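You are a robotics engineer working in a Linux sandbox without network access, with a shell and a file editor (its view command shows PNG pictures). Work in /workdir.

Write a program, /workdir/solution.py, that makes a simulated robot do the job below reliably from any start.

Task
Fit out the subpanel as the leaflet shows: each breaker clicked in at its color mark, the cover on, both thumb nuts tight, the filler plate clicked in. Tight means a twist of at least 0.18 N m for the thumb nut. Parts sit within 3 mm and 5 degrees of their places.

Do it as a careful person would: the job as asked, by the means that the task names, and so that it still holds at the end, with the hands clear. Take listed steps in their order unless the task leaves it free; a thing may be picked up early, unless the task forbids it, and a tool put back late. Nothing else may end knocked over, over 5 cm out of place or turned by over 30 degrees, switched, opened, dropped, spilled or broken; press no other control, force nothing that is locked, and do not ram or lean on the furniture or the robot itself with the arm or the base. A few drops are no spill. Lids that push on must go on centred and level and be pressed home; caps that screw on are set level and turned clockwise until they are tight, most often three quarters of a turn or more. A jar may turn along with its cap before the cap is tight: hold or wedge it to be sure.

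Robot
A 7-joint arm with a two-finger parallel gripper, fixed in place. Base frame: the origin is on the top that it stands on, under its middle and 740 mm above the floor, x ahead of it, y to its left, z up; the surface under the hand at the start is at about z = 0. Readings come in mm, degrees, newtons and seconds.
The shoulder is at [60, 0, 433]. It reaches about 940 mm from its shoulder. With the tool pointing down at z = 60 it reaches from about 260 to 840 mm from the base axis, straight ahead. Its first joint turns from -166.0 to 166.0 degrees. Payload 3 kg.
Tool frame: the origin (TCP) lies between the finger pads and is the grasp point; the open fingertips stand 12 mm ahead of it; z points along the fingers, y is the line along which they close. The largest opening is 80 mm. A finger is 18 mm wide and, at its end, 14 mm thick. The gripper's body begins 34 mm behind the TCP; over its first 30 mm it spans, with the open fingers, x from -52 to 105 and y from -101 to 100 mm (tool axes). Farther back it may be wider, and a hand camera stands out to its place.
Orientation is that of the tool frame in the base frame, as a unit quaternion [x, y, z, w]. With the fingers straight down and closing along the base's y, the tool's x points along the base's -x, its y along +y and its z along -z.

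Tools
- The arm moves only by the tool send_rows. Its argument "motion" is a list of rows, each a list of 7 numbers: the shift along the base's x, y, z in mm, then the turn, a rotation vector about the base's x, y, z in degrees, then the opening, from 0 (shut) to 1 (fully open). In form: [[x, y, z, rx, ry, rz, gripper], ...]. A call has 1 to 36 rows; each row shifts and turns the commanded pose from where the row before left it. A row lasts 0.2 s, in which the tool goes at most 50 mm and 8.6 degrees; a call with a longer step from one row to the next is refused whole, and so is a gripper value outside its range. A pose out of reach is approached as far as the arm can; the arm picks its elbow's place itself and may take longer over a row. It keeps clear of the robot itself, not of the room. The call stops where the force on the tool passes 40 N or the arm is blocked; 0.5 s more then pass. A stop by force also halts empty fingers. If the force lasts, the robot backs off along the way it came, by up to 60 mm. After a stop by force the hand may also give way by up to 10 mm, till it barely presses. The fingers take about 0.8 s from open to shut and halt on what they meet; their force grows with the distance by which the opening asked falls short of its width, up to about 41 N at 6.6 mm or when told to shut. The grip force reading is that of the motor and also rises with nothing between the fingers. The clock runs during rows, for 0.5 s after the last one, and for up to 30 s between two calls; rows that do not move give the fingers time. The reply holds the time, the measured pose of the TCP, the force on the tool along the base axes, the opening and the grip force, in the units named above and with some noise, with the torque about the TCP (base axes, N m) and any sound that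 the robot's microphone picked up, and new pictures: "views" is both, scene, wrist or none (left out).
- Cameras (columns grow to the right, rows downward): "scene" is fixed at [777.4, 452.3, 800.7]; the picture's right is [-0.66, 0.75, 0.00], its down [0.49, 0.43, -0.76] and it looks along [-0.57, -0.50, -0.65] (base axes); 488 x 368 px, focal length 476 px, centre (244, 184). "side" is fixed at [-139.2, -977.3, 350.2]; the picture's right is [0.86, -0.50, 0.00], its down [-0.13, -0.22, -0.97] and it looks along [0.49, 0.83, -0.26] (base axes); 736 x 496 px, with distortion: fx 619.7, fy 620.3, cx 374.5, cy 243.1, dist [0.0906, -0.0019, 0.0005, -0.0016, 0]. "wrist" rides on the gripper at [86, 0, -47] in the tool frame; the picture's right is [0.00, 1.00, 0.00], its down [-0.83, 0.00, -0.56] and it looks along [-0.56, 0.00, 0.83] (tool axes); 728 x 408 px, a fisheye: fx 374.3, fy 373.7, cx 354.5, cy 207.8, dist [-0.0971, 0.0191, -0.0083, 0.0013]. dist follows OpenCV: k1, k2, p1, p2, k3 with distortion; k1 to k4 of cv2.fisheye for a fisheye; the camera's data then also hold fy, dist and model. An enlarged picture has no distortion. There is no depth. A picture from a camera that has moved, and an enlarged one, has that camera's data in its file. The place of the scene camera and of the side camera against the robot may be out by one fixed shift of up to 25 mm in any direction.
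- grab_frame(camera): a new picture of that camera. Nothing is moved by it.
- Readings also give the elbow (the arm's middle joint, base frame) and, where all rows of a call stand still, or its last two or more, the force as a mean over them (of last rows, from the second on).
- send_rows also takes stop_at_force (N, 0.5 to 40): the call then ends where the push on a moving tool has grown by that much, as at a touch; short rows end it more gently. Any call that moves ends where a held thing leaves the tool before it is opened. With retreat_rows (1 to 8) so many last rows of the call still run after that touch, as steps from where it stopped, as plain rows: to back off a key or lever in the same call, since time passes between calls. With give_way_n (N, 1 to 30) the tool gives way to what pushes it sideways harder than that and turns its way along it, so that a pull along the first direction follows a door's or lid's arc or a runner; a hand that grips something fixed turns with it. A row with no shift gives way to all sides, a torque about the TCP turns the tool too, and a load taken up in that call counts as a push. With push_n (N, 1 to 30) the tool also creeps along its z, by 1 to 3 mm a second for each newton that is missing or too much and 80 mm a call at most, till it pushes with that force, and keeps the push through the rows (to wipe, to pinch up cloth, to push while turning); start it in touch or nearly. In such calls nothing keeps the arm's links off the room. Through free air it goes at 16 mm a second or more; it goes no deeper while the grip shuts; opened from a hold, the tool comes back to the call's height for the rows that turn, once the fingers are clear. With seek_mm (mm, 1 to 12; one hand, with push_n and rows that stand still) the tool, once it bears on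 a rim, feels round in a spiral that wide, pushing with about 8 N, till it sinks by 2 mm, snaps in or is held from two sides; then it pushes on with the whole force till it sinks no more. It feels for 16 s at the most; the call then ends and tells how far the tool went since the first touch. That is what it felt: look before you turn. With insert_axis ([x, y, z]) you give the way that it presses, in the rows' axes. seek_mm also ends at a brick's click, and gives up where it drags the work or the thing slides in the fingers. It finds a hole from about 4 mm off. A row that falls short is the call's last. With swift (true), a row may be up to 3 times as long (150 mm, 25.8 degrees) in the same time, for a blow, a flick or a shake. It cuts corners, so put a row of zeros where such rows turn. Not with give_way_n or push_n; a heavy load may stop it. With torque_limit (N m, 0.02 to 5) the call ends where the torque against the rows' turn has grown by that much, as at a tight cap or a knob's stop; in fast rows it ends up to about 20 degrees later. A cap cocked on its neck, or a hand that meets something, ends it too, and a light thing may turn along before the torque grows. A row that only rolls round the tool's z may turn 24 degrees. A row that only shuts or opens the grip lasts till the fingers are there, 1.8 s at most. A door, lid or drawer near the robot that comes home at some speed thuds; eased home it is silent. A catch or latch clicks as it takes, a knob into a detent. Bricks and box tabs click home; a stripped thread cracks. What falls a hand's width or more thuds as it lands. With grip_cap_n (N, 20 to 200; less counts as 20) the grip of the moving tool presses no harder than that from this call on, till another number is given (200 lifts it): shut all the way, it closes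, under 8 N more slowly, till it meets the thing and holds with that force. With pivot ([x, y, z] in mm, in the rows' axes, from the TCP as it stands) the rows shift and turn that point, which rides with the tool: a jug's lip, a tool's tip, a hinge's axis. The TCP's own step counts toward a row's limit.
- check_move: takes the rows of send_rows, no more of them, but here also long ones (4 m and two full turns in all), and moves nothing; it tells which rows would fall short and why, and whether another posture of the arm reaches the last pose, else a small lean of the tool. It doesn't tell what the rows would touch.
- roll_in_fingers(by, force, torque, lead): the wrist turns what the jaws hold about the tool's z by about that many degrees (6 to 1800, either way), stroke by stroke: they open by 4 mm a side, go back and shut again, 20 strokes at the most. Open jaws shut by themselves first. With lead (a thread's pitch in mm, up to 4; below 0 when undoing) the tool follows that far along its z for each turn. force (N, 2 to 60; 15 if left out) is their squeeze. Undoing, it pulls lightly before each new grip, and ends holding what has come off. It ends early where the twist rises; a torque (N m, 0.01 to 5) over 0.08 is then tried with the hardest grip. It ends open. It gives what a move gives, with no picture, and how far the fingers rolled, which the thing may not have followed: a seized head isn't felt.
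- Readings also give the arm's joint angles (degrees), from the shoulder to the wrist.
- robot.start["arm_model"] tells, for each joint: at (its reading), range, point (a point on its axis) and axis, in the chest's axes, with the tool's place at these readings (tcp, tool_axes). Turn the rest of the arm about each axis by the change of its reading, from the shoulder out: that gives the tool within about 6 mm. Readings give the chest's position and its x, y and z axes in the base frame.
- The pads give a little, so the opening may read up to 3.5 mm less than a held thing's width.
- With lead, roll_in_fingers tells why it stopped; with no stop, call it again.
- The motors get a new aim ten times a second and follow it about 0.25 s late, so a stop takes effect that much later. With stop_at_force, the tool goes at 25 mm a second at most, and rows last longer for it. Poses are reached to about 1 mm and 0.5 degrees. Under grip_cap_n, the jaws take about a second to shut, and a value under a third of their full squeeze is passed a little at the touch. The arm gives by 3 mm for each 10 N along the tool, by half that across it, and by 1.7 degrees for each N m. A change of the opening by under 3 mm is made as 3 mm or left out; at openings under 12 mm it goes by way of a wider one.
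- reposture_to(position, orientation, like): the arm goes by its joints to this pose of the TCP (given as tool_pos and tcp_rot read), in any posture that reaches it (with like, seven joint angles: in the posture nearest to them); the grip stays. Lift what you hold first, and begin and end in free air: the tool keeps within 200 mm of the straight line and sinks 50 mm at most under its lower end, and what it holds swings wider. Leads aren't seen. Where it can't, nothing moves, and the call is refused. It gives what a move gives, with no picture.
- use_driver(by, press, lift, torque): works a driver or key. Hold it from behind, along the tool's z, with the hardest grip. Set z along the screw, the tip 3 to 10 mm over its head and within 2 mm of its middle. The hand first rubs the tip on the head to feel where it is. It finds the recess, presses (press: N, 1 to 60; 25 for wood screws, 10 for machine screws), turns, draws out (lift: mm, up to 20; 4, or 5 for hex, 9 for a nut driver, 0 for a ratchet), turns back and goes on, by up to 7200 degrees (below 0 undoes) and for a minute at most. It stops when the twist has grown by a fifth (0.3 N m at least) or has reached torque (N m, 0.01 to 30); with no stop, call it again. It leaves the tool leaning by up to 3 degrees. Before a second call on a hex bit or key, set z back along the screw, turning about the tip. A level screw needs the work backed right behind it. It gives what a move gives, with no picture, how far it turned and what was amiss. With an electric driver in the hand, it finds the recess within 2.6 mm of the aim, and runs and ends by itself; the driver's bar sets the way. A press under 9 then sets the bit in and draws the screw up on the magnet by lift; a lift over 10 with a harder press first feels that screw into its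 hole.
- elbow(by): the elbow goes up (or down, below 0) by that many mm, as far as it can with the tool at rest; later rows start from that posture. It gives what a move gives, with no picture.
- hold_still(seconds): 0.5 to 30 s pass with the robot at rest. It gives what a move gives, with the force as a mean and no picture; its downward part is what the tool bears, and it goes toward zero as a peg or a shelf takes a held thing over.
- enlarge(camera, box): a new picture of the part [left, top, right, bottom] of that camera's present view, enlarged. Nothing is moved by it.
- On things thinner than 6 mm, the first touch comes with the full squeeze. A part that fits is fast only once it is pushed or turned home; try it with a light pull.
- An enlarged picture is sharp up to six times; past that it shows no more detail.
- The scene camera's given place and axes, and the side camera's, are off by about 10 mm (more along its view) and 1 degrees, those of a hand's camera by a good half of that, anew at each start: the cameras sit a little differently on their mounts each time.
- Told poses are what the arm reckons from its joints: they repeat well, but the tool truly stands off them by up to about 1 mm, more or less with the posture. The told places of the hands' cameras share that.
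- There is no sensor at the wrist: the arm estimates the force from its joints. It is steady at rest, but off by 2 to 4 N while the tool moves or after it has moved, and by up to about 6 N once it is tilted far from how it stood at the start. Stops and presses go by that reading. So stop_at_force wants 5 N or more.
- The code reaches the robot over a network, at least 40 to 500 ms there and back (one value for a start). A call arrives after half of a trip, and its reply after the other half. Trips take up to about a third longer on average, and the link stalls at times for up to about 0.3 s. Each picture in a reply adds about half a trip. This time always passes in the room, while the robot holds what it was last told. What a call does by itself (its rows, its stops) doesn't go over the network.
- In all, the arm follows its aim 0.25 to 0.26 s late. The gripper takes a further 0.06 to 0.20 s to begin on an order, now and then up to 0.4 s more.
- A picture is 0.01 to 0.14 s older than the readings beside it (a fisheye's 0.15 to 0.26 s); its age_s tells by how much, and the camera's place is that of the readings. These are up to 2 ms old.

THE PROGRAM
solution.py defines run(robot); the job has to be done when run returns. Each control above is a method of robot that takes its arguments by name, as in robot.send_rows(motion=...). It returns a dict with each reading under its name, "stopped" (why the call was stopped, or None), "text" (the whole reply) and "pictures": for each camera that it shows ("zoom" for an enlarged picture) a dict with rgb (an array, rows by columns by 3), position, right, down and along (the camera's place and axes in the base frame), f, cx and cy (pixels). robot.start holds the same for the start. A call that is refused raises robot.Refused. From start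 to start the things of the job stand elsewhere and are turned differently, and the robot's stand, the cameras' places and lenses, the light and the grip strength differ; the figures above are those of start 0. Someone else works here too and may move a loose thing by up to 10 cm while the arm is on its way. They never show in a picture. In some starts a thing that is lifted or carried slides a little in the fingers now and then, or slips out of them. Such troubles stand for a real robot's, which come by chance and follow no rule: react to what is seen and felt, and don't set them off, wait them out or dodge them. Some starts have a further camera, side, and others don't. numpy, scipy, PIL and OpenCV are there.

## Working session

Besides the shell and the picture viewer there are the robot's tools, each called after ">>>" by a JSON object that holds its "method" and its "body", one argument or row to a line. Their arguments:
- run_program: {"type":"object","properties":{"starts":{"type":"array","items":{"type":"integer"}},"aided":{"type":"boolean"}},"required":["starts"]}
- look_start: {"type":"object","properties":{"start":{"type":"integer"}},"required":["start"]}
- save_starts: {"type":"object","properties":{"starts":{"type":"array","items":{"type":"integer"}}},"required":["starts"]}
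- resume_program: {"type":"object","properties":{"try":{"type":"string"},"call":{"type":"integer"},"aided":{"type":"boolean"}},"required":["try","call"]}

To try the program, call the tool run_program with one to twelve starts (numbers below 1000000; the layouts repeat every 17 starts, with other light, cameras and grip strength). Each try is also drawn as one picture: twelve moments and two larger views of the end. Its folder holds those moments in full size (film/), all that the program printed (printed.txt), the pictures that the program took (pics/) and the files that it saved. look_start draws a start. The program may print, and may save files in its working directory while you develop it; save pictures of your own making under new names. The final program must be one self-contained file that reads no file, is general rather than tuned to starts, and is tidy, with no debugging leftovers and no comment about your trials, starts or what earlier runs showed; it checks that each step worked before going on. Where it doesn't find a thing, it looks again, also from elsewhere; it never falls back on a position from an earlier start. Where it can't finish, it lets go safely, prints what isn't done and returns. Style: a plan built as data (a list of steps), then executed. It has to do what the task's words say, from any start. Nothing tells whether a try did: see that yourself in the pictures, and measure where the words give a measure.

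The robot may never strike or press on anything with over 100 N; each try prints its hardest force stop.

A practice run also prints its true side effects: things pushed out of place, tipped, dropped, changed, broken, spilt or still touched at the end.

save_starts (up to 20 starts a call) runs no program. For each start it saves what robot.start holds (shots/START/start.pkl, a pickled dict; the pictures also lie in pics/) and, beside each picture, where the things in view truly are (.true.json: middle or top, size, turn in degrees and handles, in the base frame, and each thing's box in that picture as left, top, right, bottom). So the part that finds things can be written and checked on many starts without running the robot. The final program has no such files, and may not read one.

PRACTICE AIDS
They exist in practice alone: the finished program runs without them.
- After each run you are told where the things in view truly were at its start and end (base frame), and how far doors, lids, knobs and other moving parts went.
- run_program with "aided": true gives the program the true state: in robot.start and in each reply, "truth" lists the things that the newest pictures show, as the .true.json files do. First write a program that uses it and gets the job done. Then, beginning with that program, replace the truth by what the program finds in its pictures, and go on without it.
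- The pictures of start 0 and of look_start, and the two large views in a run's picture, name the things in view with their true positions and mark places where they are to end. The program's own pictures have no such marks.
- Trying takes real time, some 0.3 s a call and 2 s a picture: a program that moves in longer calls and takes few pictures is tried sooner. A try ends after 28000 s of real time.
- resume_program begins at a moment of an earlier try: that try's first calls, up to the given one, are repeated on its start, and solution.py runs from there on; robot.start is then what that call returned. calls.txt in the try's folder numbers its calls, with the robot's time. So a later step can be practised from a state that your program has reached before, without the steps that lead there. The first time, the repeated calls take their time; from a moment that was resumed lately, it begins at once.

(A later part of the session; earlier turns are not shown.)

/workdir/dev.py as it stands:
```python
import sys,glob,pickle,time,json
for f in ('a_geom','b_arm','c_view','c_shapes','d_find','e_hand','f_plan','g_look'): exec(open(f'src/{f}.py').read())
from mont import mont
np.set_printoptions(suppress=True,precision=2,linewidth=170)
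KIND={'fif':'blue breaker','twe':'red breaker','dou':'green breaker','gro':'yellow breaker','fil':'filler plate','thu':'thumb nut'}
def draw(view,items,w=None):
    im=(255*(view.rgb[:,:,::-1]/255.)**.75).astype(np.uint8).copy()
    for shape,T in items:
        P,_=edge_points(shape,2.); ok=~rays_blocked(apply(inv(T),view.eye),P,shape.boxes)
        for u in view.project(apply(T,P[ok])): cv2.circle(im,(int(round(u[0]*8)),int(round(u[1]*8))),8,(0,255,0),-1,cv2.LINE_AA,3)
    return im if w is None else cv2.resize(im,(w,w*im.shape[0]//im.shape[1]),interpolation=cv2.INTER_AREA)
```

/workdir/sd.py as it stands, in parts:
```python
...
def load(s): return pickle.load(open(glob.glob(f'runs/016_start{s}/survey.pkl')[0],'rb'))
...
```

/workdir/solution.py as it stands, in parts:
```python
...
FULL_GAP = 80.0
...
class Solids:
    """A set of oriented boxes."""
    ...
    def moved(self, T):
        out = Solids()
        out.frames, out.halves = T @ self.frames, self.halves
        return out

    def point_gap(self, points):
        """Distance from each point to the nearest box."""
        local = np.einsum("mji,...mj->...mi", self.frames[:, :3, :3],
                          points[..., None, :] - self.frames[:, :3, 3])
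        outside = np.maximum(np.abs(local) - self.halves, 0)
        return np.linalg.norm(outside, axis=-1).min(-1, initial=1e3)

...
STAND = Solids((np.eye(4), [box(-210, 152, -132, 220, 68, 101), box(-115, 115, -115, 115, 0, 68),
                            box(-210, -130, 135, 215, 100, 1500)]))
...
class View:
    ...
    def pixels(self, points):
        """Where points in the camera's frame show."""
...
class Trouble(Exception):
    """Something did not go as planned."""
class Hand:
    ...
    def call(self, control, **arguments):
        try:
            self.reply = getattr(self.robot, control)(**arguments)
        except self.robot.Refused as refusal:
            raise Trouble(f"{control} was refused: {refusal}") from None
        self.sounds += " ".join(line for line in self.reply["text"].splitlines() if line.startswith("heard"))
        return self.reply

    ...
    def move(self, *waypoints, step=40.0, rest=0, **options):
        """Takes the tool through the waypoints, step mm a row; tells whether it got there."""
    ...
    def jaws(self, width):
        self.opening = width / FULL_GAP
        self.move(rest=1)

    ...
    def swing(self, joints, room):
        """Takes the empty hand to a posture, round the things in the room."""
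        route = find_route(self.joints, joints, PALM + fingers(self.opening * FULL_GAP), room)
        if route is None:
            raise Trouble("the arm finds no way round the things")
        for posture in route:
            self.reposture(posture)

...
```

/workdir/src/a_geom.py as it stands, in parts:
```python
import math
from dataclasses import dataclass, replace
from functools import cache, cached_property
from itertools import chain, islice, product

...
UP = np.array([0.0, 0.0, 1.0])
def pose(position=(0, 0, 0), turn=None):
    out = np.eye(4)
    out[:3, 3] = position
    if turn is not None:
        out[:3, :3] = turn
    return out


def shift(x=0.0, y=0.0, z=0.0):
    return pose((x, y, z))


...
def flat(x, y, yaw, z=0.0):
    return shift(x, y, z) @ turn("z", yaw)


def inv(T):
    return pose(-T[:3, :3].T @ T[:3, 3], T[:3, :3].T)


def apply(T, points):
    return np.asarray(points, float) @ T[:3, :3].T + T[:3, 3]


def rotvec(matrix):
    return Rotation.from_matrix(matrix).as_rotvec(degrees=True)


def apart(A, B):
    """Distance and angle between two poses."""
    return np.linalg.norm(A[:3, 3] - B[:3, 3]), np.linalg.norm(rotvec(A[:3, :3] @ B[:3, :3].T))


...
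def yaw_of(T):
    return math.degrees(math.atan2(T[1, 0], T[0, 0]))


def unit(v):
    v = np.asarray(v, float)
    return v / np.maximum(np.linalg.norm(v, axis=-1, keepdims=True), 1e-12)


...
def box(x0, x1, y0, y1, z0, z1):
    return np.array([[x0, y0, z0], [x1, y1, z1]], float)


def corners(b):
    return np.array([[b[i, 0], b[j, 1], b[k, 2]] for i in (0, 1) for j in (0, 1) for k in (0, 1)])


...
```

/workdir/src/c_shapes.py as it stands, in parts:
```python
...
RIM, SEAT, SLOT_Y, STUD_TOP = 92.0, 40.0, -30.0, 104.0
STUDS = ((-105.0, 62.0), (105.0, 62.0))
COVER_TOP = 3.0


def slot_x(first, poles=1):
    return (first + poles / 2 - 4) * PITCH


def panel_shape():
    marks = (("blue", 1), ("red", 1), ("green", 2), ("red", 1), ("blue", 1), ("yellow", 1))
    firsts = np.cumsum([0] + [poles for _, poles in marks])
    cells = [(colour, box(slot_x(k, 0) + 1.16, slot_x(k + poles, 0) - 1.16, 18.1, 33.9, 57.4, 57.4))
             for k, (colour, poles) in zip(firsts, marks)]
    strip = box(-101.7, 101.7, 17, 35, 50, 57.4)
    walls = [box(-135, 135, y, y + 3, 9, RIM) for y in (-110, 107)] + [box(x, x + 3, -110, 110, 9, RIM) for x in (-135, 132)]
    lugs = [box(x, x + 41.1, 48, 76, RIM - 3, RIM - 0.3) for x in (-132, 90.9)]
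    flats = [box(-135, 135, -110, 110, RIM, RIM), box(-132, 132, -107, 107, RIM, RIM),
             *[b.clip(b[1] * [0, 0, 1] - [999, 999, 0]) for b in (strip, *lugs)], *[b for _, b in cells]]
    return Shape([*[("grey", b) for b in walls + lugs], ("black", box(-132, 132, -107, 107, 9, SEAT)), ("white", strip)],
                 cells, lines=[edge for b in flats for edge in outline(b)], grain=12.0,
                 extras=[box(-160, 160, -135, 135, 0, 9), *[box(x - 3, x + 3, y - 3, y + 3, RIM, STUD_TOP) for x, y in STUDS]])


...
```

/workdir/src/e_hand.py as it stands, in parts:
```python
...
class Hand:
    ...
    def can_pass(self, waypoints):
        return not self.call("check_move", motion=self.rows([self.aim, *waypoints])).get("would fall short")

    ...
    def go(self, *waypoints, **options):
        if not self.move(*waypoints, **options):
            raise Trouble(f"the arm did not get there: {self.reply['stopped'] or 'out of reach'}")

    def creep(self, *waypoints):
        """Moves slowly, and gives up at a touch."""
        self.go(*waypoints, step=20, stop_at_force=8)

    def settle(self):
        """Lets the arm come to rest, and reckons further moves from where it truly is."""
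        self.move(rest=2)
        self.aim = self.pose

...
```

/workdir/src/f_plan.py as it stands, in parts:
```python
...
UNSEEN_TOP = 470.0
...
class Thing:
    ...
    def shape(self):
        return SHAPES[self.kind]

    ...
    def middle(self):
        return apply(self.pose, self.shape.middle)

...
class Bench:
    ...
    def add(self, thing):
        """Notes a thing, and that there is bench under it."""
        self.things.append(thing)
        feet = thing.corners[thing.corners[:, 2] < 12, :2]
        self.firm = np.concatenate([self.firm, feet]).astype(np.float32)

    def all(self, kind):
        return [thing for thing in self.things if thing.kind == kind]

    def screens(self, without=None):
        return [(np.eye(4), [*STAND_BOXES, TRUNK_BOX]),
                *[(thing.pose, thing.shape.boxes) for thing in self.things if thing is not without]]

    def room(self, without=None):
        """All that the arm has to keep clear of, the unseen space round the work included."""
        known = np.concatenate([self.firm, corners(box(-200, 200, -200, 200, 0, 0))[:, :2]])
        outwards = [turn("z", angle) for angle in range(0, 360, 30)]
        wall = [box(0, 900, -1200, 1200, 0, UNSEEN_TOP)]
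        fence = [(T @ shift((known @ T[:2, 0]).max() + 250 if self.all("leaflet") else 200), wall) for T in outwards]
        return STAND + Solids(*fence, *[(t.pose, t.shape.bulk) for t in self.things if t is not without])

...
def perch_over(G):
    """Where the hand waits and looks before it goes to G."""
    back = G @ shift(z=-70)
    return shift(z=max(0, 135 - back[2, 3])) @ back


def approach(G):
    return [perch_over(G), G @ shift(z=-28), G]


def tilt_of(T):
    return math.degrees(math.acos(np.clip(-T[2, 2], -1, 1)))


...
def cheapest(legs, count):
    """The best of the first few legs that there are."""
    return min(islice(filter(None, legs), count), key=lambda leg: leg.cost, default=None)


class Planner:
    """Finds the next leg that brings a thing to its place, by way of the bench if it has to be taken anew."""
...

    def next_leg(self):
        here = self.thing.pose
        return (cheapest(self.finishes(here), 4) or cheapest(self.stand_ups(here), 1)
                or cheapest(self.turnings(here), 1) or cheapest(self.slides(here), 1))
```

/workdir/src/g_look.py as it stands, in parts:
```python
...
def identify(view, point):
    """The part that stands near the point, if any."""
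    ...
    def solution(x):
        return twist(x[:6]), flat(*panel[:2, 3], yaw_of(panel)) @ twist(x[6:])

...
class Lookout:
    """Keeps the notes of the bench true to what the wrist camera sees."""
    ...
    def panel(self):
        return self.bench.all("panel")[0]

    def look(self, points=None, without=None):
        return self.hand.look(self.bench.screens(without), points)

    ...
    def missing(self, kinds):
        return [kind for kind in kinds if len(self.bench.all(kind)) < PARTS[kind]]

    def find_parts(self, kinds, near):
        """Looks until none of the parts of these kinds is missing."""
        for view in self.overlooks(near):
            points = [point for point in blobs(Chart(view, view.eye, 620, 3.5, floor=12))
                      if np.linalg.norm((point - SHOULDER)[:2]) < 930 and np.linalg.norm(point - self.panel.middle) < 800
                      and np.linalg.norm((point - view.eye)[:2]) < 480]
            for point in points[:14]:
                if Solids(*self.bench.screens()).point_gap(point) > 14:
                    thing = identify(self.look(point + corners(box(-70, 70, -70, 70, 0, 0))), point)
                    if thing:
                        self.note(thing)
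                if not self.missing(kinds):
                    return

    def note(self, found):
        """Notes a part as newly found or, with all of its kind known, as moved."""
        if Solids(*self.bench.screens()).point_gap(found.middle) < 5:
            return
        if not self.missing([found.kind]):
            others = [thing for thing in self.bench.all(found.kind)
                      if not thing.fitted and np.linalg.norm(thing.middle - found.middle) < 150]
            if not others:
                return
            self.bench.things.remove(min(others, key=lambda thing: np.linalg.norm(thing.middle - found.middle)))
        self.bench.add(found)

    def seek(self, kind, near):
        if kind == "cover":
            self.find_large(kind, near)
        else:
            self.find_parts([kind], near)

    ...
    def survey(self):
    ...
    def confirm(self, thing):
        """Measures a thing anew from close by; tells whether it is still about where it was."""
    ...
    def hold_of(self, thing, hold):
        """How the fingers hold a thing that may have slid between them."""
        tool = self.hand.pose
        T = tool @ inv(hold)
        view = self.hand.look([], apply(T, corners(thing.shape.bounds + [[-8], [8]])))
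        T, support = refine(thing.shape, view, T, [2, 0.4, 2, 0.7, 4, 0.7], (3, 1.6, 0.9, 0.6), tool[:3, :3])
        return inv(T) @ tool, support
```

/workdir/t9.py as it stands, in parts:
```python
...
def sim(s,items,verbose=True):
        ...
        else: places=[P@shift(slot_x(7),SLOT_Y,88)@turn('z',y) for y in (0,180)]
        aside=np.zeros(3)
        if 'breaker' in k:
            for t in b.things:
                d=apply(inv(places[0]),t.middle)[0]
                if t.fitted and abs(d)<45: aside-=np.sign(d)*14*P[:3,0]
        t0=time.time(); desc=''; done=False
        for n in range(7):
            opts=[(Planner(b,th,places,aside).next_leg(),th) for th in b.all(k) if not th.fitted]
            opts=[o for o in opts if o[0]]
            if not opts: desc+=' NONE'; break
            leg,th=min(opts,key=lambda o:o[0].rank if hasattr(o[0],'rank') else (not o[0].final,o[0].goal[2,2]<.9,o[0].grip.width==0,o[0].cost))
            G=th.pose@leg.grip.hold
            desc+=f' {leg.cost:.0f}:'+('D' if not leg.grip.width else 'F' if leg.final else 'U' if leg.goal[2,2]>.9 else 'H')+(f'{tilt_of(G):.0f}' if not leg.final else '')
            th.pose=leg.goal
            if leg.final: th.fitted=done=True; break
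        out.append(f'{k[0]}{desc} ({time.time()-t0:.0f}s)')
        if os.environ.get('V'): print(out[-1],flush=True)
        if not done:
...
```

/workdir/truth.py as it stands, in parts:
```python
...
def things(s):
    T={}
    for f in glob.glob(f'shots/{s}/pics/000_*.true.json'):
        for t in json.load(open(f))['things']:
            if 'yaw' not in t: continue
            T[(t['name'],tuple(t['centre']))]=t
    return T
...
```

```bash
cd /workdir && python - <<'EOF'
p='/workdir/src/g_look.py'; s=open(p).read()
s=s.replace('''            for point in points[:14]:
                if Solids(*self.bench.screens()).point_gap(point) > 14:
                    thing = identify(self.look(point + corners(box(-70, 70, -70, 70, 0, 0))), point)
                    if thing:
                        self.note(thing)
                if not self.missing(kinds):
                    return
''','''            blanks = 0
            for point in points:
                if blanks < 6 and self.bench.solids().point_gap(point) > 14:
                    thing = identify(self.look(point + corners(box(-70, 70, -70, 70, 0, 0))), point)
                    blanks += not (thing and self.note(thing))
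                if not self.missing(kinds):
                    return
''')
s=s.replace('''        """Notes a part as newly found or, with all of its kind known, as moved."""
        if Solids(*self.bench.screens()).point_gap(found.middle) < 5:
            return
''','''        """Notes a part as newly found or, with all of its kind known, as moved; tells whether it is news."""
        if self.bench.solids().point_gap(found.middle) < 5:
            return False
''').replace('''            if not others:
                return
''','''            if not others:
                return False
''').replace('''        self.bench.add(found)

''','''        self.bench.add(found)
        return True

''')
open(p,'w').write(s)
p='/workdir/src/f_plan.py'; s=open(p).read()
s=s.replace('''    def room(self, without=None):''','''    def solids(self, without=None):
        return STAND + Solids(*[(thing.pose, thing.shape.bulk) for thing in self.things if thing is not without])

    def room(self, without=None):''').replace('''        return STAND + Solids(*fence, *[(t.pose, t.shape.bulk) for t in self.things if t is not without])''','''        return self.solids(without) + Solids(*fence)''')
open(p,'w').write(s)
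EOF
cat > src/h_job.py <<'EOF'


# --------------------------------------------------------------------------
# The job
# --------------------------------------------------------------------------

@dataclass(eq=False)
class Step:
    """One part to fit. Steps of one stage may change places; places are in the panel's frame."""
    stage: int
    words: str
    kind: str
    places: list
    fasten: Callable


# Small level shifts with which a part is offered again, in the panel's frame.
WIGGLES = ((0, 0), (0, 0), (1.1, 0), (-1.1, 0), (0, 1.1), (0, -1.1))
NUT_START = STUD_TOP - 3
TIGHT = 0.3


class Fitter:
    def __init__(self, robot):
        self.hand, self.bench = Hand(robot), Bench()
        self.lookout = Lookout(self.hand, self.bench)
        self.held = None  # the thing in the fingers
        self.hold = None  # the tool in its frame
        self.trail = []  # the way it has come

    # Taking a thing and putting it down

    def reach_for(self, thing, leg):
        """Brings the hand down to the leg's grip."""
        hand, G = self.hand, thing.pose @ leg.grip.hold
        near = G @ shift(z=-28)
        hand.go(perch_over(G))
        hand.creep(near)
        hand.settle()
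        hand.creep(G if leg.grip.width else shift(z=4) @ G)

    def slide(self, thing, leg):
        hand = self.hand
        self.reach_for(thing, leg)
        if hand.move(shift(z=-8) @ hand.aim, step=2, stop_at_force=6):
            raise Trouble("the fingertips found nothing to press on")
        hand.go(shift(z=-1.6) @ hand.aim, rest=1)
        step = leg.goal[:3, 3] - thing.pose[:3, 3]
        thing.pose = leg.goal
        hand.go(pose(step) @ hand.aim, step=5, stop_at_force=18)

    def take(self, thing, leg):
        hand = self.hand
        self.reach_for(thing, leg)
        hand.jaws(0)
        if not -4.5 < hand.gap - leg.grip.width < 2 or hand.gap < 1.5:
            hand.jaws(leg.grip.opening)
            raise Trouble("the fingers did not close on it")
        self.held, self.hold, self.trail = thing, leg.grip.hold, [hand.aim]

    def carry(self, way):
        hand = self.hand
        hand.creep(shift(z=12) @ hand.aim)
        self.trail += way
        hand.go(*way, step=30, rest=2)
        self.check_hold()

    def check_hold(self):
        if self.hand.gap < 1.5:
            raise Trouble("it slipped out of the fingers")
        hold, support = self.lookout.hold_of(self.held, self.hold)
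        slid, turned = apart(inv(hold), inv(self.hold))
        if support > 0.2 and (slid > 1.5 or turned > 1.5):
            self.hold = hold

    def lower(self, T, force=7.0, past=4.0):
        """Brings the tool straight down to T until it touches; gives the height over T at which it did."""
        hand = self.hand
        if hand.aim[2, 3] - T[2, 3] < 7 or hand.move(shift(z=6) @ T, step=20, stop_at_force=force):
            hand.move(shift(z=-past) @ T, step=2, stop_at_force=force)
        if hand.gap < 1.5:
            raise Trouble("it slipped out of the fingers")
        return hand.pose[2, 3] - T[2, 3]

    def let_go(self, at):
        self.held.pose, self.held = at, None
        self.hand.jaws(min(max(self.hand.gap + 14, 24), FULL_GAP))

    def set_down(self, goal):
        T = goal @ self.hold
        self.hand.go(pose([*T[:2, 3], self.hand.aim[2, 3]], T[:3, :3]))
        if self.lower(T) > 7:
            raise Trouble("something is in the way on the bench")
        self.let_go(goal)

    def back_off(self):
        hand = self.hand
        hand.settle()
        if hand.aim[2, 3] < UNSEEN_TOP:
            first = shift(z=12) @ hand.aim if hand.gap < 1.5 else hand.aim @ shift(z=-28)
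            hand.move(first, perch_over(hand.aim), step=25)

    def recover(self):
        """Frees the hand after a trouble: what it still holds goes back the way it came."""
        hand = self.hand
        if self.held and hand.gap > 1.5:
            way = [T for T in self.trail[1:]]
            nearest = min(range(len(way)), key=lambda k: apart(way[k], hand.pose)[0], default=-1)
            way = way[:nearest + 1][::-1]
            if way:
                hand.move(shift(z=max(0, way[0][2, 3] - hand.aim[2, 3])) @ hand.aim, step=15)
                hand.move(*way, step=25)
            self.lower(self.trail[0], past=10)
            self.let_go(self.held.pose)
        self.held = None
        self.back_off()

    # Fitting

    def over(self, place, height, wiggle=(0, 0)):
        """Brings the held thing exactly over its place, and gives the tool's pose there."""
        T = place @ shift(*wiggle) @ self.hold
        self.hand.creep(shift(z=height) @ T)
        self.hand.settle()
        self.hand.creep(shift(z=height) @ T)
        return T

    def click_in(self, place, clear, forces):
        hand = self.hand
        for wiggle in WIGGLES:
            T = self.over(place, clear, wiggle)
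            hand.sounds = ""
            if self.lower(T, force=10) < 6:
                for force, step in forces:
                    if "snap" not in hand.sounds:
                        hand.move(shift(z=-14) @ T, step=step, stop_at_force=force)
                        hand.settle()
                if "snap" in hand.sounds:
                    return
            hand.go(shift(z=clear) @ T, step=10, rest=2)
            self.check_hold()
        raise Trouble("it does not click in")

    def fit_breaker(self, place, aside):
        if np.any(aside):
            self.hand.creep(pose(2.5 * unit(aside) + 20 * UP) @ place @ self.hold)
        self.click_in(place, 16 if np.any(aside) else 80, ((30, 3), (38, 5)))

    def fit_filler(self, place, aside):
        self.click_in(place, 20, ((18, 2), (30, 3), (38, 5)))

    def put_over_studs(self, place, clear, slack):
        hand = self.hand
        for wiggle in WIGGLES:
            T = self.over(place, clear, wiggle)
            if self.lower(T) > slack:
                hand.move(rest=3, push_n=9, seek_mm=3)
            if abs(hand.pose[2, 3] - T[2, 3]) < slack:
                return
            hand.go(shift(z=clear) @ hand.aim, step=10, rest=2)
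            self.check_hold()
        raise Trouble("it does not go over the stud")

    def fit_cover(self, place, aside):
        self.put_over_studs(place, 16, 2.5)

    def fit_nut(self, place, aside):
        self.put_over_studs(place, 7, 1.6)
        self.held.pose, self.held = place, None
        for _ in range(5):
            reply = self.hand.call("roll_in_fingers", by=1080, force=20, torque=TIGHT, lead=1.0)
            self.hand.aim, self.hand.opening = self.hand.pose, self.hand.gap / FULL_GAP
            if "hold nothing" in reply["text"]:
                break
            if "twist" in reply["text"]:
                return
        raise Trouble("it does not come tight")

    # A step from start to end

    def aside_of(self, step, place):
        """How far from its place a breaker comes down, to keep off those that are in."""
        offsets = [apply(inv(place), thing.middle)[0] for thing in self.bench.things if thing.fitted]
        return -14 * sum(np.sign(x) for x in offsets if abs(x) < 45) * place[:3, 0] * ("breaker" in step.kind)

    def choose(self, step, banned):
        places = [self.lookout.panel.pose @ place for place in step.places]
        aside = self.aside_of(step, places[0])
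        planners = [Planner(self.bench, thing, places, aside, banned)
                    for thing in self.bench.all(step.kind) if not thing.fitted]
        for stage in range(4):
            options = [(planner.thing, planner.leg(stage)) for planner in planners]
            if any(leg for _, leg in options):
                return *min((option for option in options if option[1]), key=lambda option: option[1].cost), aside
        return None

    def run_leg(self, step, thing, leg, aside):
        if not leg.grip.width:
            self.slide(thing, leg)
        else:
            self.take(thing, leg)
            self.carry(leg.way)
            if leg.final:
                step.fasten(self, leg.goal, aside)
                thing.fitted = True
                if self.held:
                    self.let_go(leg.goal)
            else:
                self.set_down(leg.goal)
        self.back_off()

    def do(self, step):
        """Tells whether the step got done."""
        hand, banned, near = self.hand, [], self.lookout.panel.middle
        for _ in range(16):
            try:
                if not any(not thing.fitted for thing in self.bench.all(step.kind)):
                    self.lookout.seek(step.kind, near)
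                choice = self.choose(step, banned)
                if choice is None:
                    return False
                thing, leg, aside = choice
                hand.jaws(leg.grip.opening)
                hand.swing(leg.posture, self.bench.room())
                planned, near = thing.pose, thing.middle
                if not self.lookout.confirm(thing):
                    self.bench.things.remove(thing)
                    self.lookout.seek(step.kind, near)
                elif (np.array(apart(planned, thing.pose)) > (5, 5)).any():
                    continue
                elif not hand.can_pass([*approach(thing.pose @ leg.grip.hold), *leg.way, leg.goal @ leg.grip.hold]):
                    banned.append(leg.posture)
                else:
                    self.run_leg(step, thing, leg, aside)
                    if thing.fitted:
                        return True
            except Trouble as trouble:
                print(f"{step.words}: {trouble}")
                self.recover()
        return False


def build_plan():
    plan, slot = [], 0
    for colour, poles in MARKS:
        plan.append(Step(0, f"the {colour} breaker at slot {slot + 1}", f"{colour} breaker",
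                         [shift(slot_x(slot, poles), SLOT_Y, SEAT)], Fitter.fit_breaker))
        slot += poles
    plan.append(Step(1, "the cover", "cover", [shift(z=RIM)], Fitter.fit_cover))
    plan += [Step(2, f"the {side} thumb nut", "thumb nut", [shift(*stud, NUT_START)], Fitter.fit_nut)
             for side, stud in zip(("left", "right"), STUDS)]
    plan.append(Step(3, "the filler plate", "filler plate",
                     [flat(slot_x(slot), SLOT_Y, yaw, FILLER_SEAT) for yaw in (0, 180)], Fitter.fit_filler))
    return plan


def execute(fitter, plan):
    """Takes the steps off the plan as they get done; one that fails is tried again after the rest of its stage."""
    failures = Counter()
    while plan:
        stage = [step for step in plan if step.stage == plan[0].stage]
        step = min(stage, key=failures.__getitem__)
        if failures[step] >= 3:
            return
        if fitter.do(step):
            plan.remove(step)
        else:
            failures[step] += 1


def run(robot):
    fitter, plan = Fitter(robot), build_plan()
    try:
        fitter.lookout.survey()
        execute(fitter, plan)
    except Trouble as trouble:
        print(f"Giving up: {trouble}")
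    print("Not done: " + ", ".join(step.words for step in plan) if plan else "The subpanel is fitted out.")
EOF
python - <<'EOF'
p='/workdir/src/a_geom.py'; s=open(p).read()
s=s.replace("import math\n","import math\nfrom collections import Counter\nfrom collections.abc import Callable\n",1)
open(p,'w').write(s)
p='/workdir/src/c_shapes.py'; s=open(p).read()
s=s.replace('''    marks = (("blue", 1), ("red", 1), ("green", 2), ("red", 1), ("blue", 1), ("yellow", 1))
''','').replace("in marks]","in MARKS]").replace("zip(firsts, marks)","zip(firsts, MARKS)").replace("COVER_TOP = 3.0\n",'''COVER_TOP, FILLER_SEAT = 3.0, 88.0
MARKS = (("blue", 1), ("red", 1), ("green", 2), ("red", 1), ("blue", 1), ("yellow", 1))
''')
open(p,'w').write(s)
p='/workdir/src/f_plan.py'; s=open(p).read()
a=s.index("    def next_leg(")
s=s[:a]+'''    def leg(self, stage):
        """A leg that fits the thing (stage 0), or that brings it one, two or three legs short of that."""
        legs = (self.finishes, self.stand_ups, self.turnings, self.slides)[stage]
        return cheapest(legs(self.thing.pose), 1 if stage else 4)
'''
open(p,'w').write(s)
p='/workdir/t9.py'; s=open(p).read()
s=s.replace("""            opts=[(Planner(b,th,places,aside).next_leg(),th) for th in b.all(k) if not th.fitted]
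            opts=[o for o in opts if o[0]]
""","""            pl=[Planner(b,th,places,aside) for th in b.all(k) if not th.fitted]
            for st in range(4):
                opts=[o for o in [(p.leg(st),p.thing) for p in pl] if o[0]]
                if opts: break
""")
open(p,'w').write(s)
EOF
cat > wrap.py <<'EOF'


# ======== development wrapper ========
import sys,pickle,os,json,time,traceback
np.set_printoptions(suppress=True,precision=2,linewidth=190)
_BORING=('clock','tool_pos','tcp_rot','force','mean force','moment','finger_gap','grasp_force','joint angles','elbow','chest position','chest axes',"joints allow a turn about the tool's z of",'stops so far')
class _Spy:
    def __init__(s,robot,n=0): s._r=robot; s.start=robot.start; s.Refused=robot.Refused; s.n=n; s.clock=0; s.truth=None; s.pics=0
    def __getattr__(s,name):
        f=getattr(s._r,name)
        def g(**kw):
            s.n+=1
            try: r=f(**kw)
            except s.Refused as e: print(f'   #{s.n} {name} REFUSED {e}'); raise
            s.clock=r.get('clock',s.clock)
            if r.get('truth'): s.truth=r['truth']
            extra=[l[:230] for l in r['text'].split('\n') if l.split(':')[0] not in _BORING and l.strip()]
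            if name in('grab_frame','enlarge'): s.pics+=1; print(f'   #{s.n} {name} pic{s.pics}',file=_CALLS)
            else:
                o={k:v for k,v in kw.items() if k not in('motion','position','orientation','like')}
                d=np.sum(kw['motion'],0)[:6].round(1) if 'motion' in kw else ''
                print(f'   #{s.n} {s.clock:.1f} {name} {len(kw.get("motion",""))} {d} {o} -> {r.get("tool_pos")} F{r.get("force")} gap {r.get("finger_gap")} {extra}',file=_CALLS)
                if any(('stopped' in l and 'as much as was asked' not in l) or 'reach' in l or 'heard' in l or ('short' in l and 'none' not in l) for l in extra) or name=='roll_in_fingers' or 'seek_mm' in kw: print(f'      #{s.n} {name}',extra)
            return r
        return g
def _wrap(cls,name,after=None,before=None):
    f=getattr(cls,name) if isinstance(cls,type) else cls[name]
    def g(*a,**k):
        c=before(*a,**k) if before else None
        r=f(*a,**k)
        if after: after(r,c,*a,**k)
        return r
    if isinstance(cls,type): setattr(cls,name,g)
    else: cls[name]=g
def _six(T): return np.r_[T[:3,3],rotvec(T[:3,:3])]
def _say(*a): print(f'[{_SPY.n} t{_SPY.clock:.0f} p{_SPY.pics}]',*a)
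def _truth(th):
    c=[np.array(t['centre']) for t in (_SPY.truth or []) if 'yaw' in t]
    if not c: return ''
    d=min((th.middle-x for x in c),key=np.linalg.norm); return f'err {d.round(1)}'
_wrap(globals(),'align',lambda r,c,m,p,s:_say('align',len(s),_six(r[0]),'panel',r[1][:3,3],round(yaw_of(r[1]),2),'res',[round(float(np.sqrt(((v.pixels(apply(inv(v.told@r[0])@r[1],P))-u)**2).mean())),2) for v,P,u in s]))
_wrap(globals(),'identify',lambda r,c,v,p:_say('identify',p[:2].round(),(r.kind,r.middle.round(),r.pose[2,:3].round(),_truth(r)) if r else None))
_LAST=[None]
_wrap(globals(),'locate',lambda r,c,*a,**k:_LAST.__setitem__(0,r))
_wrap(Lookout,'find_large',lambda r,c,*a:_say('found',r[0].kind,r[0].middle,round(yaw_of(r[0].pose),1),np.round(_LAST[0][1:3],2),_truth(r[0])))
_wrap(Lookout,'confirm',lambda r,c,l,t:_say('confirm',r,t.kind,np.round(_LAST[0][1:3],2),'moved',np.round(apart(c,t.pose),1),t.middle,_truth(t)),lambda l,t:t.pose)
_wrap(Lookout,'hold_of',lambda r,c,l,t,h:_say('hold',round(r[1],2),'tool-frame shift',(apply(inv(r[0]),t.middle*0+h[:3,3])).round(2),'turn',rotvec((inv(r[0])@h)[:3,:3]).round(1)))
_wrap(Fitter,'lower',lambda r,c,f,T,**k:_say('lower',round(r,2),'off',(f.hand.pose[:2,3]-T[:2,3]).round(2),f.hand.force))
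_wrap(Fitter,'take',lambda r,c,f,t,l:_say('took gap',f.hand.gap,'off',_six(inv(t.pose@l.grip.hold)@f.hand.pose)))
_wrap(Fitter,'recover',before=lambda f:_say('RECOVER'))
def _save(f):
    pickle.dump(dict(things=[(t.kind,t.pose,t.fitted) for t in f.bench.things],firm=f.bench.firm,mount=f.hand.mount,plan=[s.words for s in _PLAN],n=_SPY.n,opening=f.hand.opening),open(f'state_{_SPY.n}.pkl','wb'))
def _chosen(r,t0,f,step,b):
    if r: th,leg,_=r; _say('LEG',step.words,'final' if leg.final else 'slide' if not leg.grip.width else 'stage',f'cost {leg.cost:.0f} tilt {tilt_of(th.pose@leg.grip.hold):.0f} w {leg.grip.width:.0f}',th.middle.round(),'->',leg.goal[:3,3].round(),leg.posture.round(),f'{time.process_time()-t0:.1f}s')
    else: _say('NO LEG',step.words)
_wrap(Fitter,'choose',_chosen,lambda f,*a:(_save(f),time.process_time())[1])
_wrap(Fitter,'do',lambda r,c,f,s:_say('STEP',s.words,r,f'real {time.time()-_T0:.0f}'))
_plain_run=run
def run(robot):
    global _SPY,_CALLS,_PLAN,_T0
    sys.stdout=open('log.txt','w',buffering=1); _CALLS=open('moves.txt','w',buffering=1); _T0=time.time()
    opt=json.load(open('/workdir/opt.json')); st=pickle.load(open(opt['state'],'rb')) if opt.get('state') else None
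    _SPY=_Spy(robot,st['n'] if st else 0)
    f=Fitter(_SPY); _PLAN=build_plan()
    try:
        if st:
            f.bench.things=[Thing(*t) for t in st['things']]; f.bench.firm=st['firm']; f.hand.mount=st['mount']; f.hand.opening=st['opening']; f.lookout.look()
            _PLAN[:]=[s for s in _PLAN if s.words in st['plan']]
        else: f.lookout.survey(); _save(f)
        if 'only' in opt: _PLAN[:]=[s for k,s in enumerate(_PLAN) if k in opt['only']]
        execute(f,_PLAN)
    except Trouble as t: print('Giving up',t)
    except Exception: print(traceback.format_exc())
    print('LEFT',[s.words for s in _PLAN])
EOF
cat > mk.sh <<'EOF'
#!/bin/bash
cat src/[a-h]_*.py $@ > solution.py
EOF
sed -i "s/'g_look'/'g_look','h_job'/" dev.py; ./mk.sh wrap.py; echo '{"only":[0]}' > opt.json; python -c "import solution"
```

```text
(no output)
```

>>> {"method": "run_program", "body": {
  "starts": [1003,1008,1017,1013],
  "aided": true
}}

```text
start 1003: the program ran to its end; ended at 145 s after 97 calls; force stops 1, the hardest at 40 N; side effects: none; picture: runs/019_start1003/film.png
truly, at the start (base frame, mm): subpanel cover middle [279.0, 275.0, 13.0], turned -91.0 degrees; fifteen-amp breaker middle [137.0, -273.0, 37.0], turned -75.0 degrees; twenty-amp breaker middle [247.0, -337.0, 12.0], turned -93.0 degrees; double breaker middle [411.0, -265.0, 37.0], turned -87.0 degrees; twenty-amp breaker middle [375.0, -375.0, 12.0], turned 164.0 degrees; fifteen-amp breaker middle [493.0, -396.0, 12.0], turned -10.0 degrees; ground fault breaker middle [183.0, -428.0, 37.0], turned -80.0 degrees; thumb nut middle [127.0, -514.0, 8.0], turned 18.0 degrees; thumb nut middle [377.0, -587.0, 8.0], turned 95.0 degrees; filler plate middle [233.0, -579.0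, 13.0], turned 115.0 degrees
truly, at the end (base frame, mm): subpanel cover middle [279.0, 275.0, 13.0], turned -91.0 degrees; fifteen-amp breaker middle [280.0, 39.0, 77.0], turned -90.0 degrees; twenty-amp breaker middle [247.0, -337.0, 12.0], turned -93.0 degrees; double breaker middle [411.0, -265.0, 37.0], turned -87.0 degrees; twenty-amp breaker middle [375.0, -375.0, 12.0], turned 164.0 degrees; fifteen-amp breaker middle [493.0, -396.0, 12.0], turned -10.0 degrees; ground fault breaker middle [183.0, -428.0, 37.0], turned -80.0 degrees; thumb nut middle [127.0, -514.0, 8.0], turned 18.0 degrees; thumb nut middle [377.0, -587.0, 8.0], turned 95.0 degrees; filler plate middle [233.0, -579.0, 13.0], turned 115.0 degrees; subpanel leaflet middle [572.0, -111.0, 133.0], turned -89.0 degrees
truly, parts that move: cordless heat gun trigger slides from 0 (shut) to 8 (open) mm: -0 at the start, -0 to -0 on the way, -0 at the end; auger drill chuck turns from 0 (shut) to 360 (open) degrees: 0 at the start, 0 to 0 on the way, 0 at the end

start 1008: the program ran to its end; ended at 296 s after 164 calls; force stops 0; side effects: none; picture: runs/019_start1008/film.png
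truly, at the start (base frame, mm): subpanel cover middle [7.0, 339.0, 13.0], turned -15.0 degrees; fifteen-amp breaker middle [521.0, 117.0, 12.0], turned 90.0 degrees; twenty-amp breaker middle [617.0, 155.0, 38.0], turned -1.0 degrees; double breaker middle [549.0, 335.0, 25.0], turned -98.0 degrees; twenty-amp breaker middle [665.0, 335.0, 38.0], turned -19.0 degrees; fifteen-amp breaker middle [737.0, 512.0, 12.0], turned 125.0 degrees; ground fault breaker middle [713.0, 171.0, 12.0], turned -97.0 degrees; thumb nut middle [864.0, 205.0, 8.0], turned 165.0 degrees; thumb nut middle [796.0, 279.0, 8.0], turned 23.0 degrees; filler plate middle [771.0, 356.0, 13.0], turned 140.0 degrees; subpanel leaflet middle [296.0, 608.0, 133.0], turned -1.0 degrees
truly, at the end (base frame, mm): subpanel cover middle [7.0, 339.0, 13.0], turned -15.0 degrees; fifteen-amp breaker middle [261.0, 280.0, 77.0], turned 0.0 degrees; twenty-amp breaker middle [617.0, 155.0, 38.0], turned -1.0 degrees; double breaker middle [549.0, 335.0, 25.0], turned -98.0 degrees; twenty-amp breaker middle [665.0, 335.0, 38.0], turned -19.0 degrees; fifteen-amp breaker middle [737.0, 512.0, 12.0], turned 125.0 degrees; ground fault breaker middle [713.0, 171.0, 12.0], turned -97.0 degrees; thumb nut middle [864.0, 205.0, 8.0], turned 165.0 degrees; thumb nut middle [796.0, 279.0, 8.0], turned 23.0 degrees; filler plate middle [771.0, 356.0, 13.0], turned 140.0 degrees; subpanel leaflet middle [296.0, 608.0, 133.0], turned -1.0 degrees

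start 1017: the program ran to its end; ended at 210 s after 110 calls; force stops 0; side effects: none; picture: runs/019_start1017/film.png
truly, at the start (base frame, mm): subpanel cover middle [12.0, -299.0, 13.0], turned -12.0 degrees; fifteen-amp breaker middle [439.0, -433.0, 12.0], turned -129.0 degrees; twenty-amp breaker middle [623.0, -264.0, 12.0], turned 19.0 degrees; double breaker middle [546.0, -143.0, 25.0], turned -132.0 degrees; twenty-amp breaker middle [634.0, -162.0, 12.0], turned -44.0 degrees; fifteen-amp breaker middle [719.0, -141.0, 12.0], turned 38.0 degrees; ground fault breaker middle [564.0, -380.0, 12.0], turned -140.0 degrees; thumb nut middle [726.0, -431.0, 8.0], turned -86.0 degrees; thumb nut middle [745.0, -339.0, 8.0], turned 138.0 degrees; filler plate middle [741.0, -38.0, 13.0], turned -95.0 degrees
truly, at the end (base frame, mm): subpanel cover middle [12.0, -299.0, 13.0], turned -12.0 degrees; fifteen-amp breaker middle [261.0, -220.0, 77.0], turned 0.0 degrees; twenty-amp breaker middle [623.0, -264.0, 12.0], turned 19.0 degrees; double breaker middle [546.0, -143.0, 25.0], turned -132.0 degrees; twenty-amp breaker middle [634.0, -162.0, 12.0], turned -44.0 degrees; fifteen-amp breaker middle [719.0, -141.0, 12.0], turned 38.0 degrees; ground fault breaker middle [564.0, -380.0, 12.0], turned -140.0 degrees; thumb nut middle [726.0, -431.0, 8.0], turned -86.0 degrees; thumb nut middle [745.0, -339.0, 8.0], turned 138.0 degrees; filler plate middle [741.0, -38.0, 13.0], turned -95.0 degrees; subpanel leaflet middle [460.0, 83.0, 133.0], turned 6.0 degrees
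truly, parts that move: auger drill chuck turns from 0 (shut) to 360 (open) degrees: 0 at the start, 0 to 0 on the way, 0 at the end; cordless heat gun trigger slides from 0 (shut) to 8 (open) mm: -0 at the start, -0 to -0 on the way, -0 at the end; auger drill trigger slides from 0 (shut) to 8 (open) mm: -0 at the start, -0 to -0 on the way, -0 at the end; auger drill direction switch slides from -5 (shut) to 5 (open) mm: 5 at the start, 5 to 5 on the way, 5 at the end

start 1013: the program ran to its end; ended at 251 s after 152 calls; force stops 0; side effects: none; picture: runs/019_start1013/film.png
truly, at the start (base frame, mm): subpanel cover middle [226.0, 315.0, 13.0], turned -99.0 degrees; fifteen-amp breaker middle [213.0, -256.0, 37.0], turned -97.0 degrees; twenty-amp breaker middle [83.0, -283.0, 12.0], turned 112.0 degrees; double breaker middle [328.0, -253.0, 37.0], turned -67.0 degrees; twenty-amp breaker middle [482.0, -312.0, 12.0], turned -154.0 degrees; fifteen-amp breaker middle [315.0, -449.0, 37.0], turned -86.0 degrees; ground fault breaker middle [150.0, -420.0, 37.0], turned -73.0 degrees; thumb nut middle [240.0, -508.0, 8.0], turned 126.0 degrees; thumb nut middle [291.0, -551.0, 8.0], turned 64.0 degrees; filler plate middle [481.0, -504.0, 13.0], turned -7.0 degrees
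truly, at the end (base frame, mm): subpanel cover middle [226.0, 315.0, 13.0], turned -99.0 degrees; fifteen-amp breaker middle [280.0, 39.0, 77.0], turned -91.0 degrees; twenty-amp breaker middle [83.0, -283.0, 12.0], turned 112.0 degrees; double breaker middle [328.0, -253.0, 37.0], turned -67.0 degrees; twenty-amp breaker middle [482.0, -312.0, 12.0], turned -154.0 degrees; fifteen-amp breaker middle [315.0, -449.0, 37.0], turned -86.0 degrees; ground fault breaker middle [150.0, -420.0, 37.0], turned -73.0 degrees; thumb nut middle [240.0, -508.0, 8.0], turned 126.0 degrees; thumb nut middle [291.0, -551.0, 8.0], turned 64.0 degrees; filler plate middle [481.0, -504.0, 13.0], turned -7.0 degrees; subpanel leaflet middle [561.0, 4.0, 133.0], turned -81.0 degrees
truly, parts that move: cordless heat gun trigger slides from 0 (shut) to 8 (open) mm: -0 at the start, -0 to -0 on the way, -0 at the end; auger drill chuck turns from 0 (shut) to 360 (open) degrees: 0 at the start, 0 to 0 on the way, 0 at the end
```

```bash
cd /workdir && ls && ls runs | tail -20 && wc -l src/* && cat wrap.py && cat opt.json
```

```text
ba.py
crop.py
dev.py
e1.py
e2.py
e3.py
e4.py
e5.py
e6.py
exp_base.py
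exp_hand.py
fitdev.py
head.py
kin.py
layouts.pkl
lib0.py
mk.sh
mont.py
opt.json
pics
runs
sd.py
shots
solution.py
src
start0
t1.py
t10.py
t11.py
t12.py
t13.py
t14.py
t2.py
t3.py
t4.py
t5.py
t6.py
t7.py
t8.py
t9.py
tri.py
truth.py
v
wrap.py
x0.npy
016_start1003
016_start1004
016_start1005
016_start1006
016_start1007
016_start1008
016_start1009
016_start1012
016_start1014
016_start1016
016_start1017
016_start1018
017_start2
017_start4
017_start5
018_start0
019_start1003
019_start1008
019_start1013
019_start1017
  102 src/a_geom.py
  311 src/b_arm.py
  148 src/c_shapes.py
   61 src/c_view.py
  169 src/d_find.py
  123 src/e_hand.py
  319 src/f_plan.py
  219 src/g_look.py
  278 src/h_job.py
 1730 total


# ======== development wrapper ========
import sys,pickle,os,json,time,traceback
np.set_printoptions(suppress=True,precision=2,linewidth=190)
_BORING=('clock','tool_pos','tcp_rot','force','mean force','moment','finger_gap','grasp_force','joint angles','elbow','chest position','chest axes',"joints allow a turn about the tool's z of",'stops so far')
class _Spy:
    def __init__(s,robot,n=0): s._r=robot; s.start=robot.start; s.Refused=robot.Refused; s.n=n; s.clock=0; s.truth=None; s.pics=0
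    def __getattr__(s,name):
        f=getattr(s._r,name)
        def g(**kw):
            s.n+=1
            try: r=f(**kw)
            except s.Refused as e: print(f'   #{s.n} {name} REFUSED {e}'); raise
            s.clock=r.get('clock',s.clock)
            if r.get('truth'): s.truth=r['truth']
            extra=[l[:230] for l in r['text'].split('\n') if l.split(':')[0] not in _BORING and l.strip()]
            if name in('grab_frame','enlarge'): s.pics+=1; print(f'   #{s.n} {name} pic{s.pics}',file=_CALLS)
            else:
                o={k:v for k,v in kw.items() if k not in('motion','position','orientation','like')}
                d=np.sum(kw['motion'],0)[:6].round(1) if 'motion' in kw else ''
                print(f'   #{s.n} {s.clock:.1f} {name} {len(kw.get("motion",""))} {d} {o} -> {r.get("tool_pos")} F{r.get("force")} gap {r.get("finger_gap")} {extra}',file=_CALLS)
                if any(('stopped' in l and 'as much as was asked' not in l) or 'reach' in l or 'heard' in l or ('short' in l and 'none' not in l) for l in extra) or name=='roll_in_fingers' or 'seek_mm' in kw: print(f'      #{s.n} {name}',extra)
            return r
        return g
def _wrap(cls,name,after=None,before=None):
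    f=getattr(cls,name) if isinstance(cls,type) else cls[name]
    def g(*a,**k):
        c=before(*a,**k) if before else None
        r=f(*a,**k)
        if after: after(r,c,*a,**k)
        return r
    if isinstance(cls,type): setattr(cls,name,g)
    else: cls[name]=g
def _six(T): return np.r_[T[:3,3],rotvec(T[:3,:3])]
def _say(*a): print(f'[{_SPY.n} t{_SPY.clock:.0f} p{_SPY.pics}]',*a)
def _truth(th):
    c=[np.array(t['centre']) for t in (_SPY.truth or []) if 'yaw' in t]
    if not c: return ''
    d=min((th.middle-x for x in c),key=np.linalg.norm); return f'err {d.round(1)}'
_wrap(globals(),'align',lambda r,c,m,p,s:_say('align',len(s),_six(r[0]),'panel',r[1][:3,3],round(yaw_of(r[1]),2),'res',[round(float(np.sqrt(((v.pixels(apply(inv(v.told@r[0])@r[1],P))-u)**2).mean())),2) for v,P,u in s]))
_wrap(globals(),'identify',lambda r,c,v,p:_say('identify',p[:2].round(),(r.kind,r.middle.round(),r.pose[2,:3].round(),_truth(r)) if r else None))
_LAST=[None]
_wrap(globals(),'locate',lambda r,c,*a,**k:_LAST.__setitem__(0,r))
_wrap(Lookout,'find_large',lambda r,c,*a:_say('found',r[0].kind,r[0].middle,round(yaw_of(r[0].pose),1),np.round(_LAST[0][1:3],2),_truth(r[0])))
_wrap(Lookout,'confirm',lambda r,c,l,t:_say('confirm',r,t.kind,np.round(_LAST[0][1:3],2),'moved',np.round(apart(c,t.pose),1),t.middle,_truth(t)),lambda l,t:t.pose)
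_wrap(Lookout,'hold_of',lambda r,c,l,t,h:_say('hold',round(r[1],2),'tool-frame shift',(apply(inv(r[0]),t.middle*0+h[:3,3])).round(2),'turn',rotvec((inv(r[0])@h)[:3,:3]).round(1)))
_wrap(Fitter,'lower',lambda r,c,f,T,**k:_say('lower',round(r,2),'off',(f.hand.pose[:2,3]-T[:2,3]).round(2),f.hand.force))
_wrap(Fitter,'take',lambda r,c,f,t,l:_say('took gap',f.hand.gap,'off',_six(inv(t.pose@l.grip.hold)@f.hand.pose)))
_wrap(Fitter,'recover',before=lambda f:_say('RECOVER'))
def _save(f):
    pickle.dump(dict(things=[(t.kind,t.pose,t.fitted) for t in f.bench.things],firm=f.bench.firm,mount=f.hand.mount,plan=[s.words for s in _PLAN],n=_SPY.n,opening=f.hand.opening),open(f'state_{_SPY.n}.pkl','wb'))
def _chosen(r,t0,f,step,b):
    if r: th,leg,_=r; _say('LEG',step.words,'final' if leg.final else 'slide' if not leg.grip.width else 'stage',f'cost {leg.cost:.0f} tilt {tilt_of(th.pose@leg.grip.hold):.0f} w {leg.grip.width:.0f}',th.middle.round(),'->',leg.goal[:3,3].round(),leg.posture.round(),f'{time.process_time()-t0:.1f}s')
    else: _say('NO LEG',step.words)
_wrap(Fitter,'choose',_chosen,lambda f,*a:(_save(f),time.process_time())[1])
_wrap(Fitter,'do',lambda r,c,f,s:_say('STEP',s.words,r,f'real {time.time()-_T0:.0f}'))
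_plain_run=run
def run(robot):
    global _SPY,_CALLS,_PLAN,_T0
    sys.stdout=open('log.txt','w',buffering=1); _CALLS=open('moves.txt','w',buffering=1); _T0=time.time()
    opt=json.load(open('/workdir/opt.json')); st=pickle.load(open(opt['state'],'rb')) if opt.get('state') else None
    _SPY=_Spy(robot,st['n'] if st else 0)
    f=Fitter(_SPY); _PLAN=build_plan()
    try:
        if st:
            f.bench.things=[Thing(*t) for t in st['things']]; f.bench.firm=st['firm']; f.hand.mount=st['mount']; f.hand.opening=st['opening']; f.lookout.look()
            _PLAN[:]=[s for s in _PLAN if s.words in st['plan']]
        else: f.lookout.survey(); _save(f)
        if 'only' in opt: _PLAN[:]=[s for k,s in enumerate(_PLAN) if k in opt['only']]
        execute(f,_PLAN)
    except Trouble as t: print('Giving up',t)
    except Exception: print(traceback.format_exc())
    print('LEFT',[s.words for s in _PLAN])
{"only":[0]}
```

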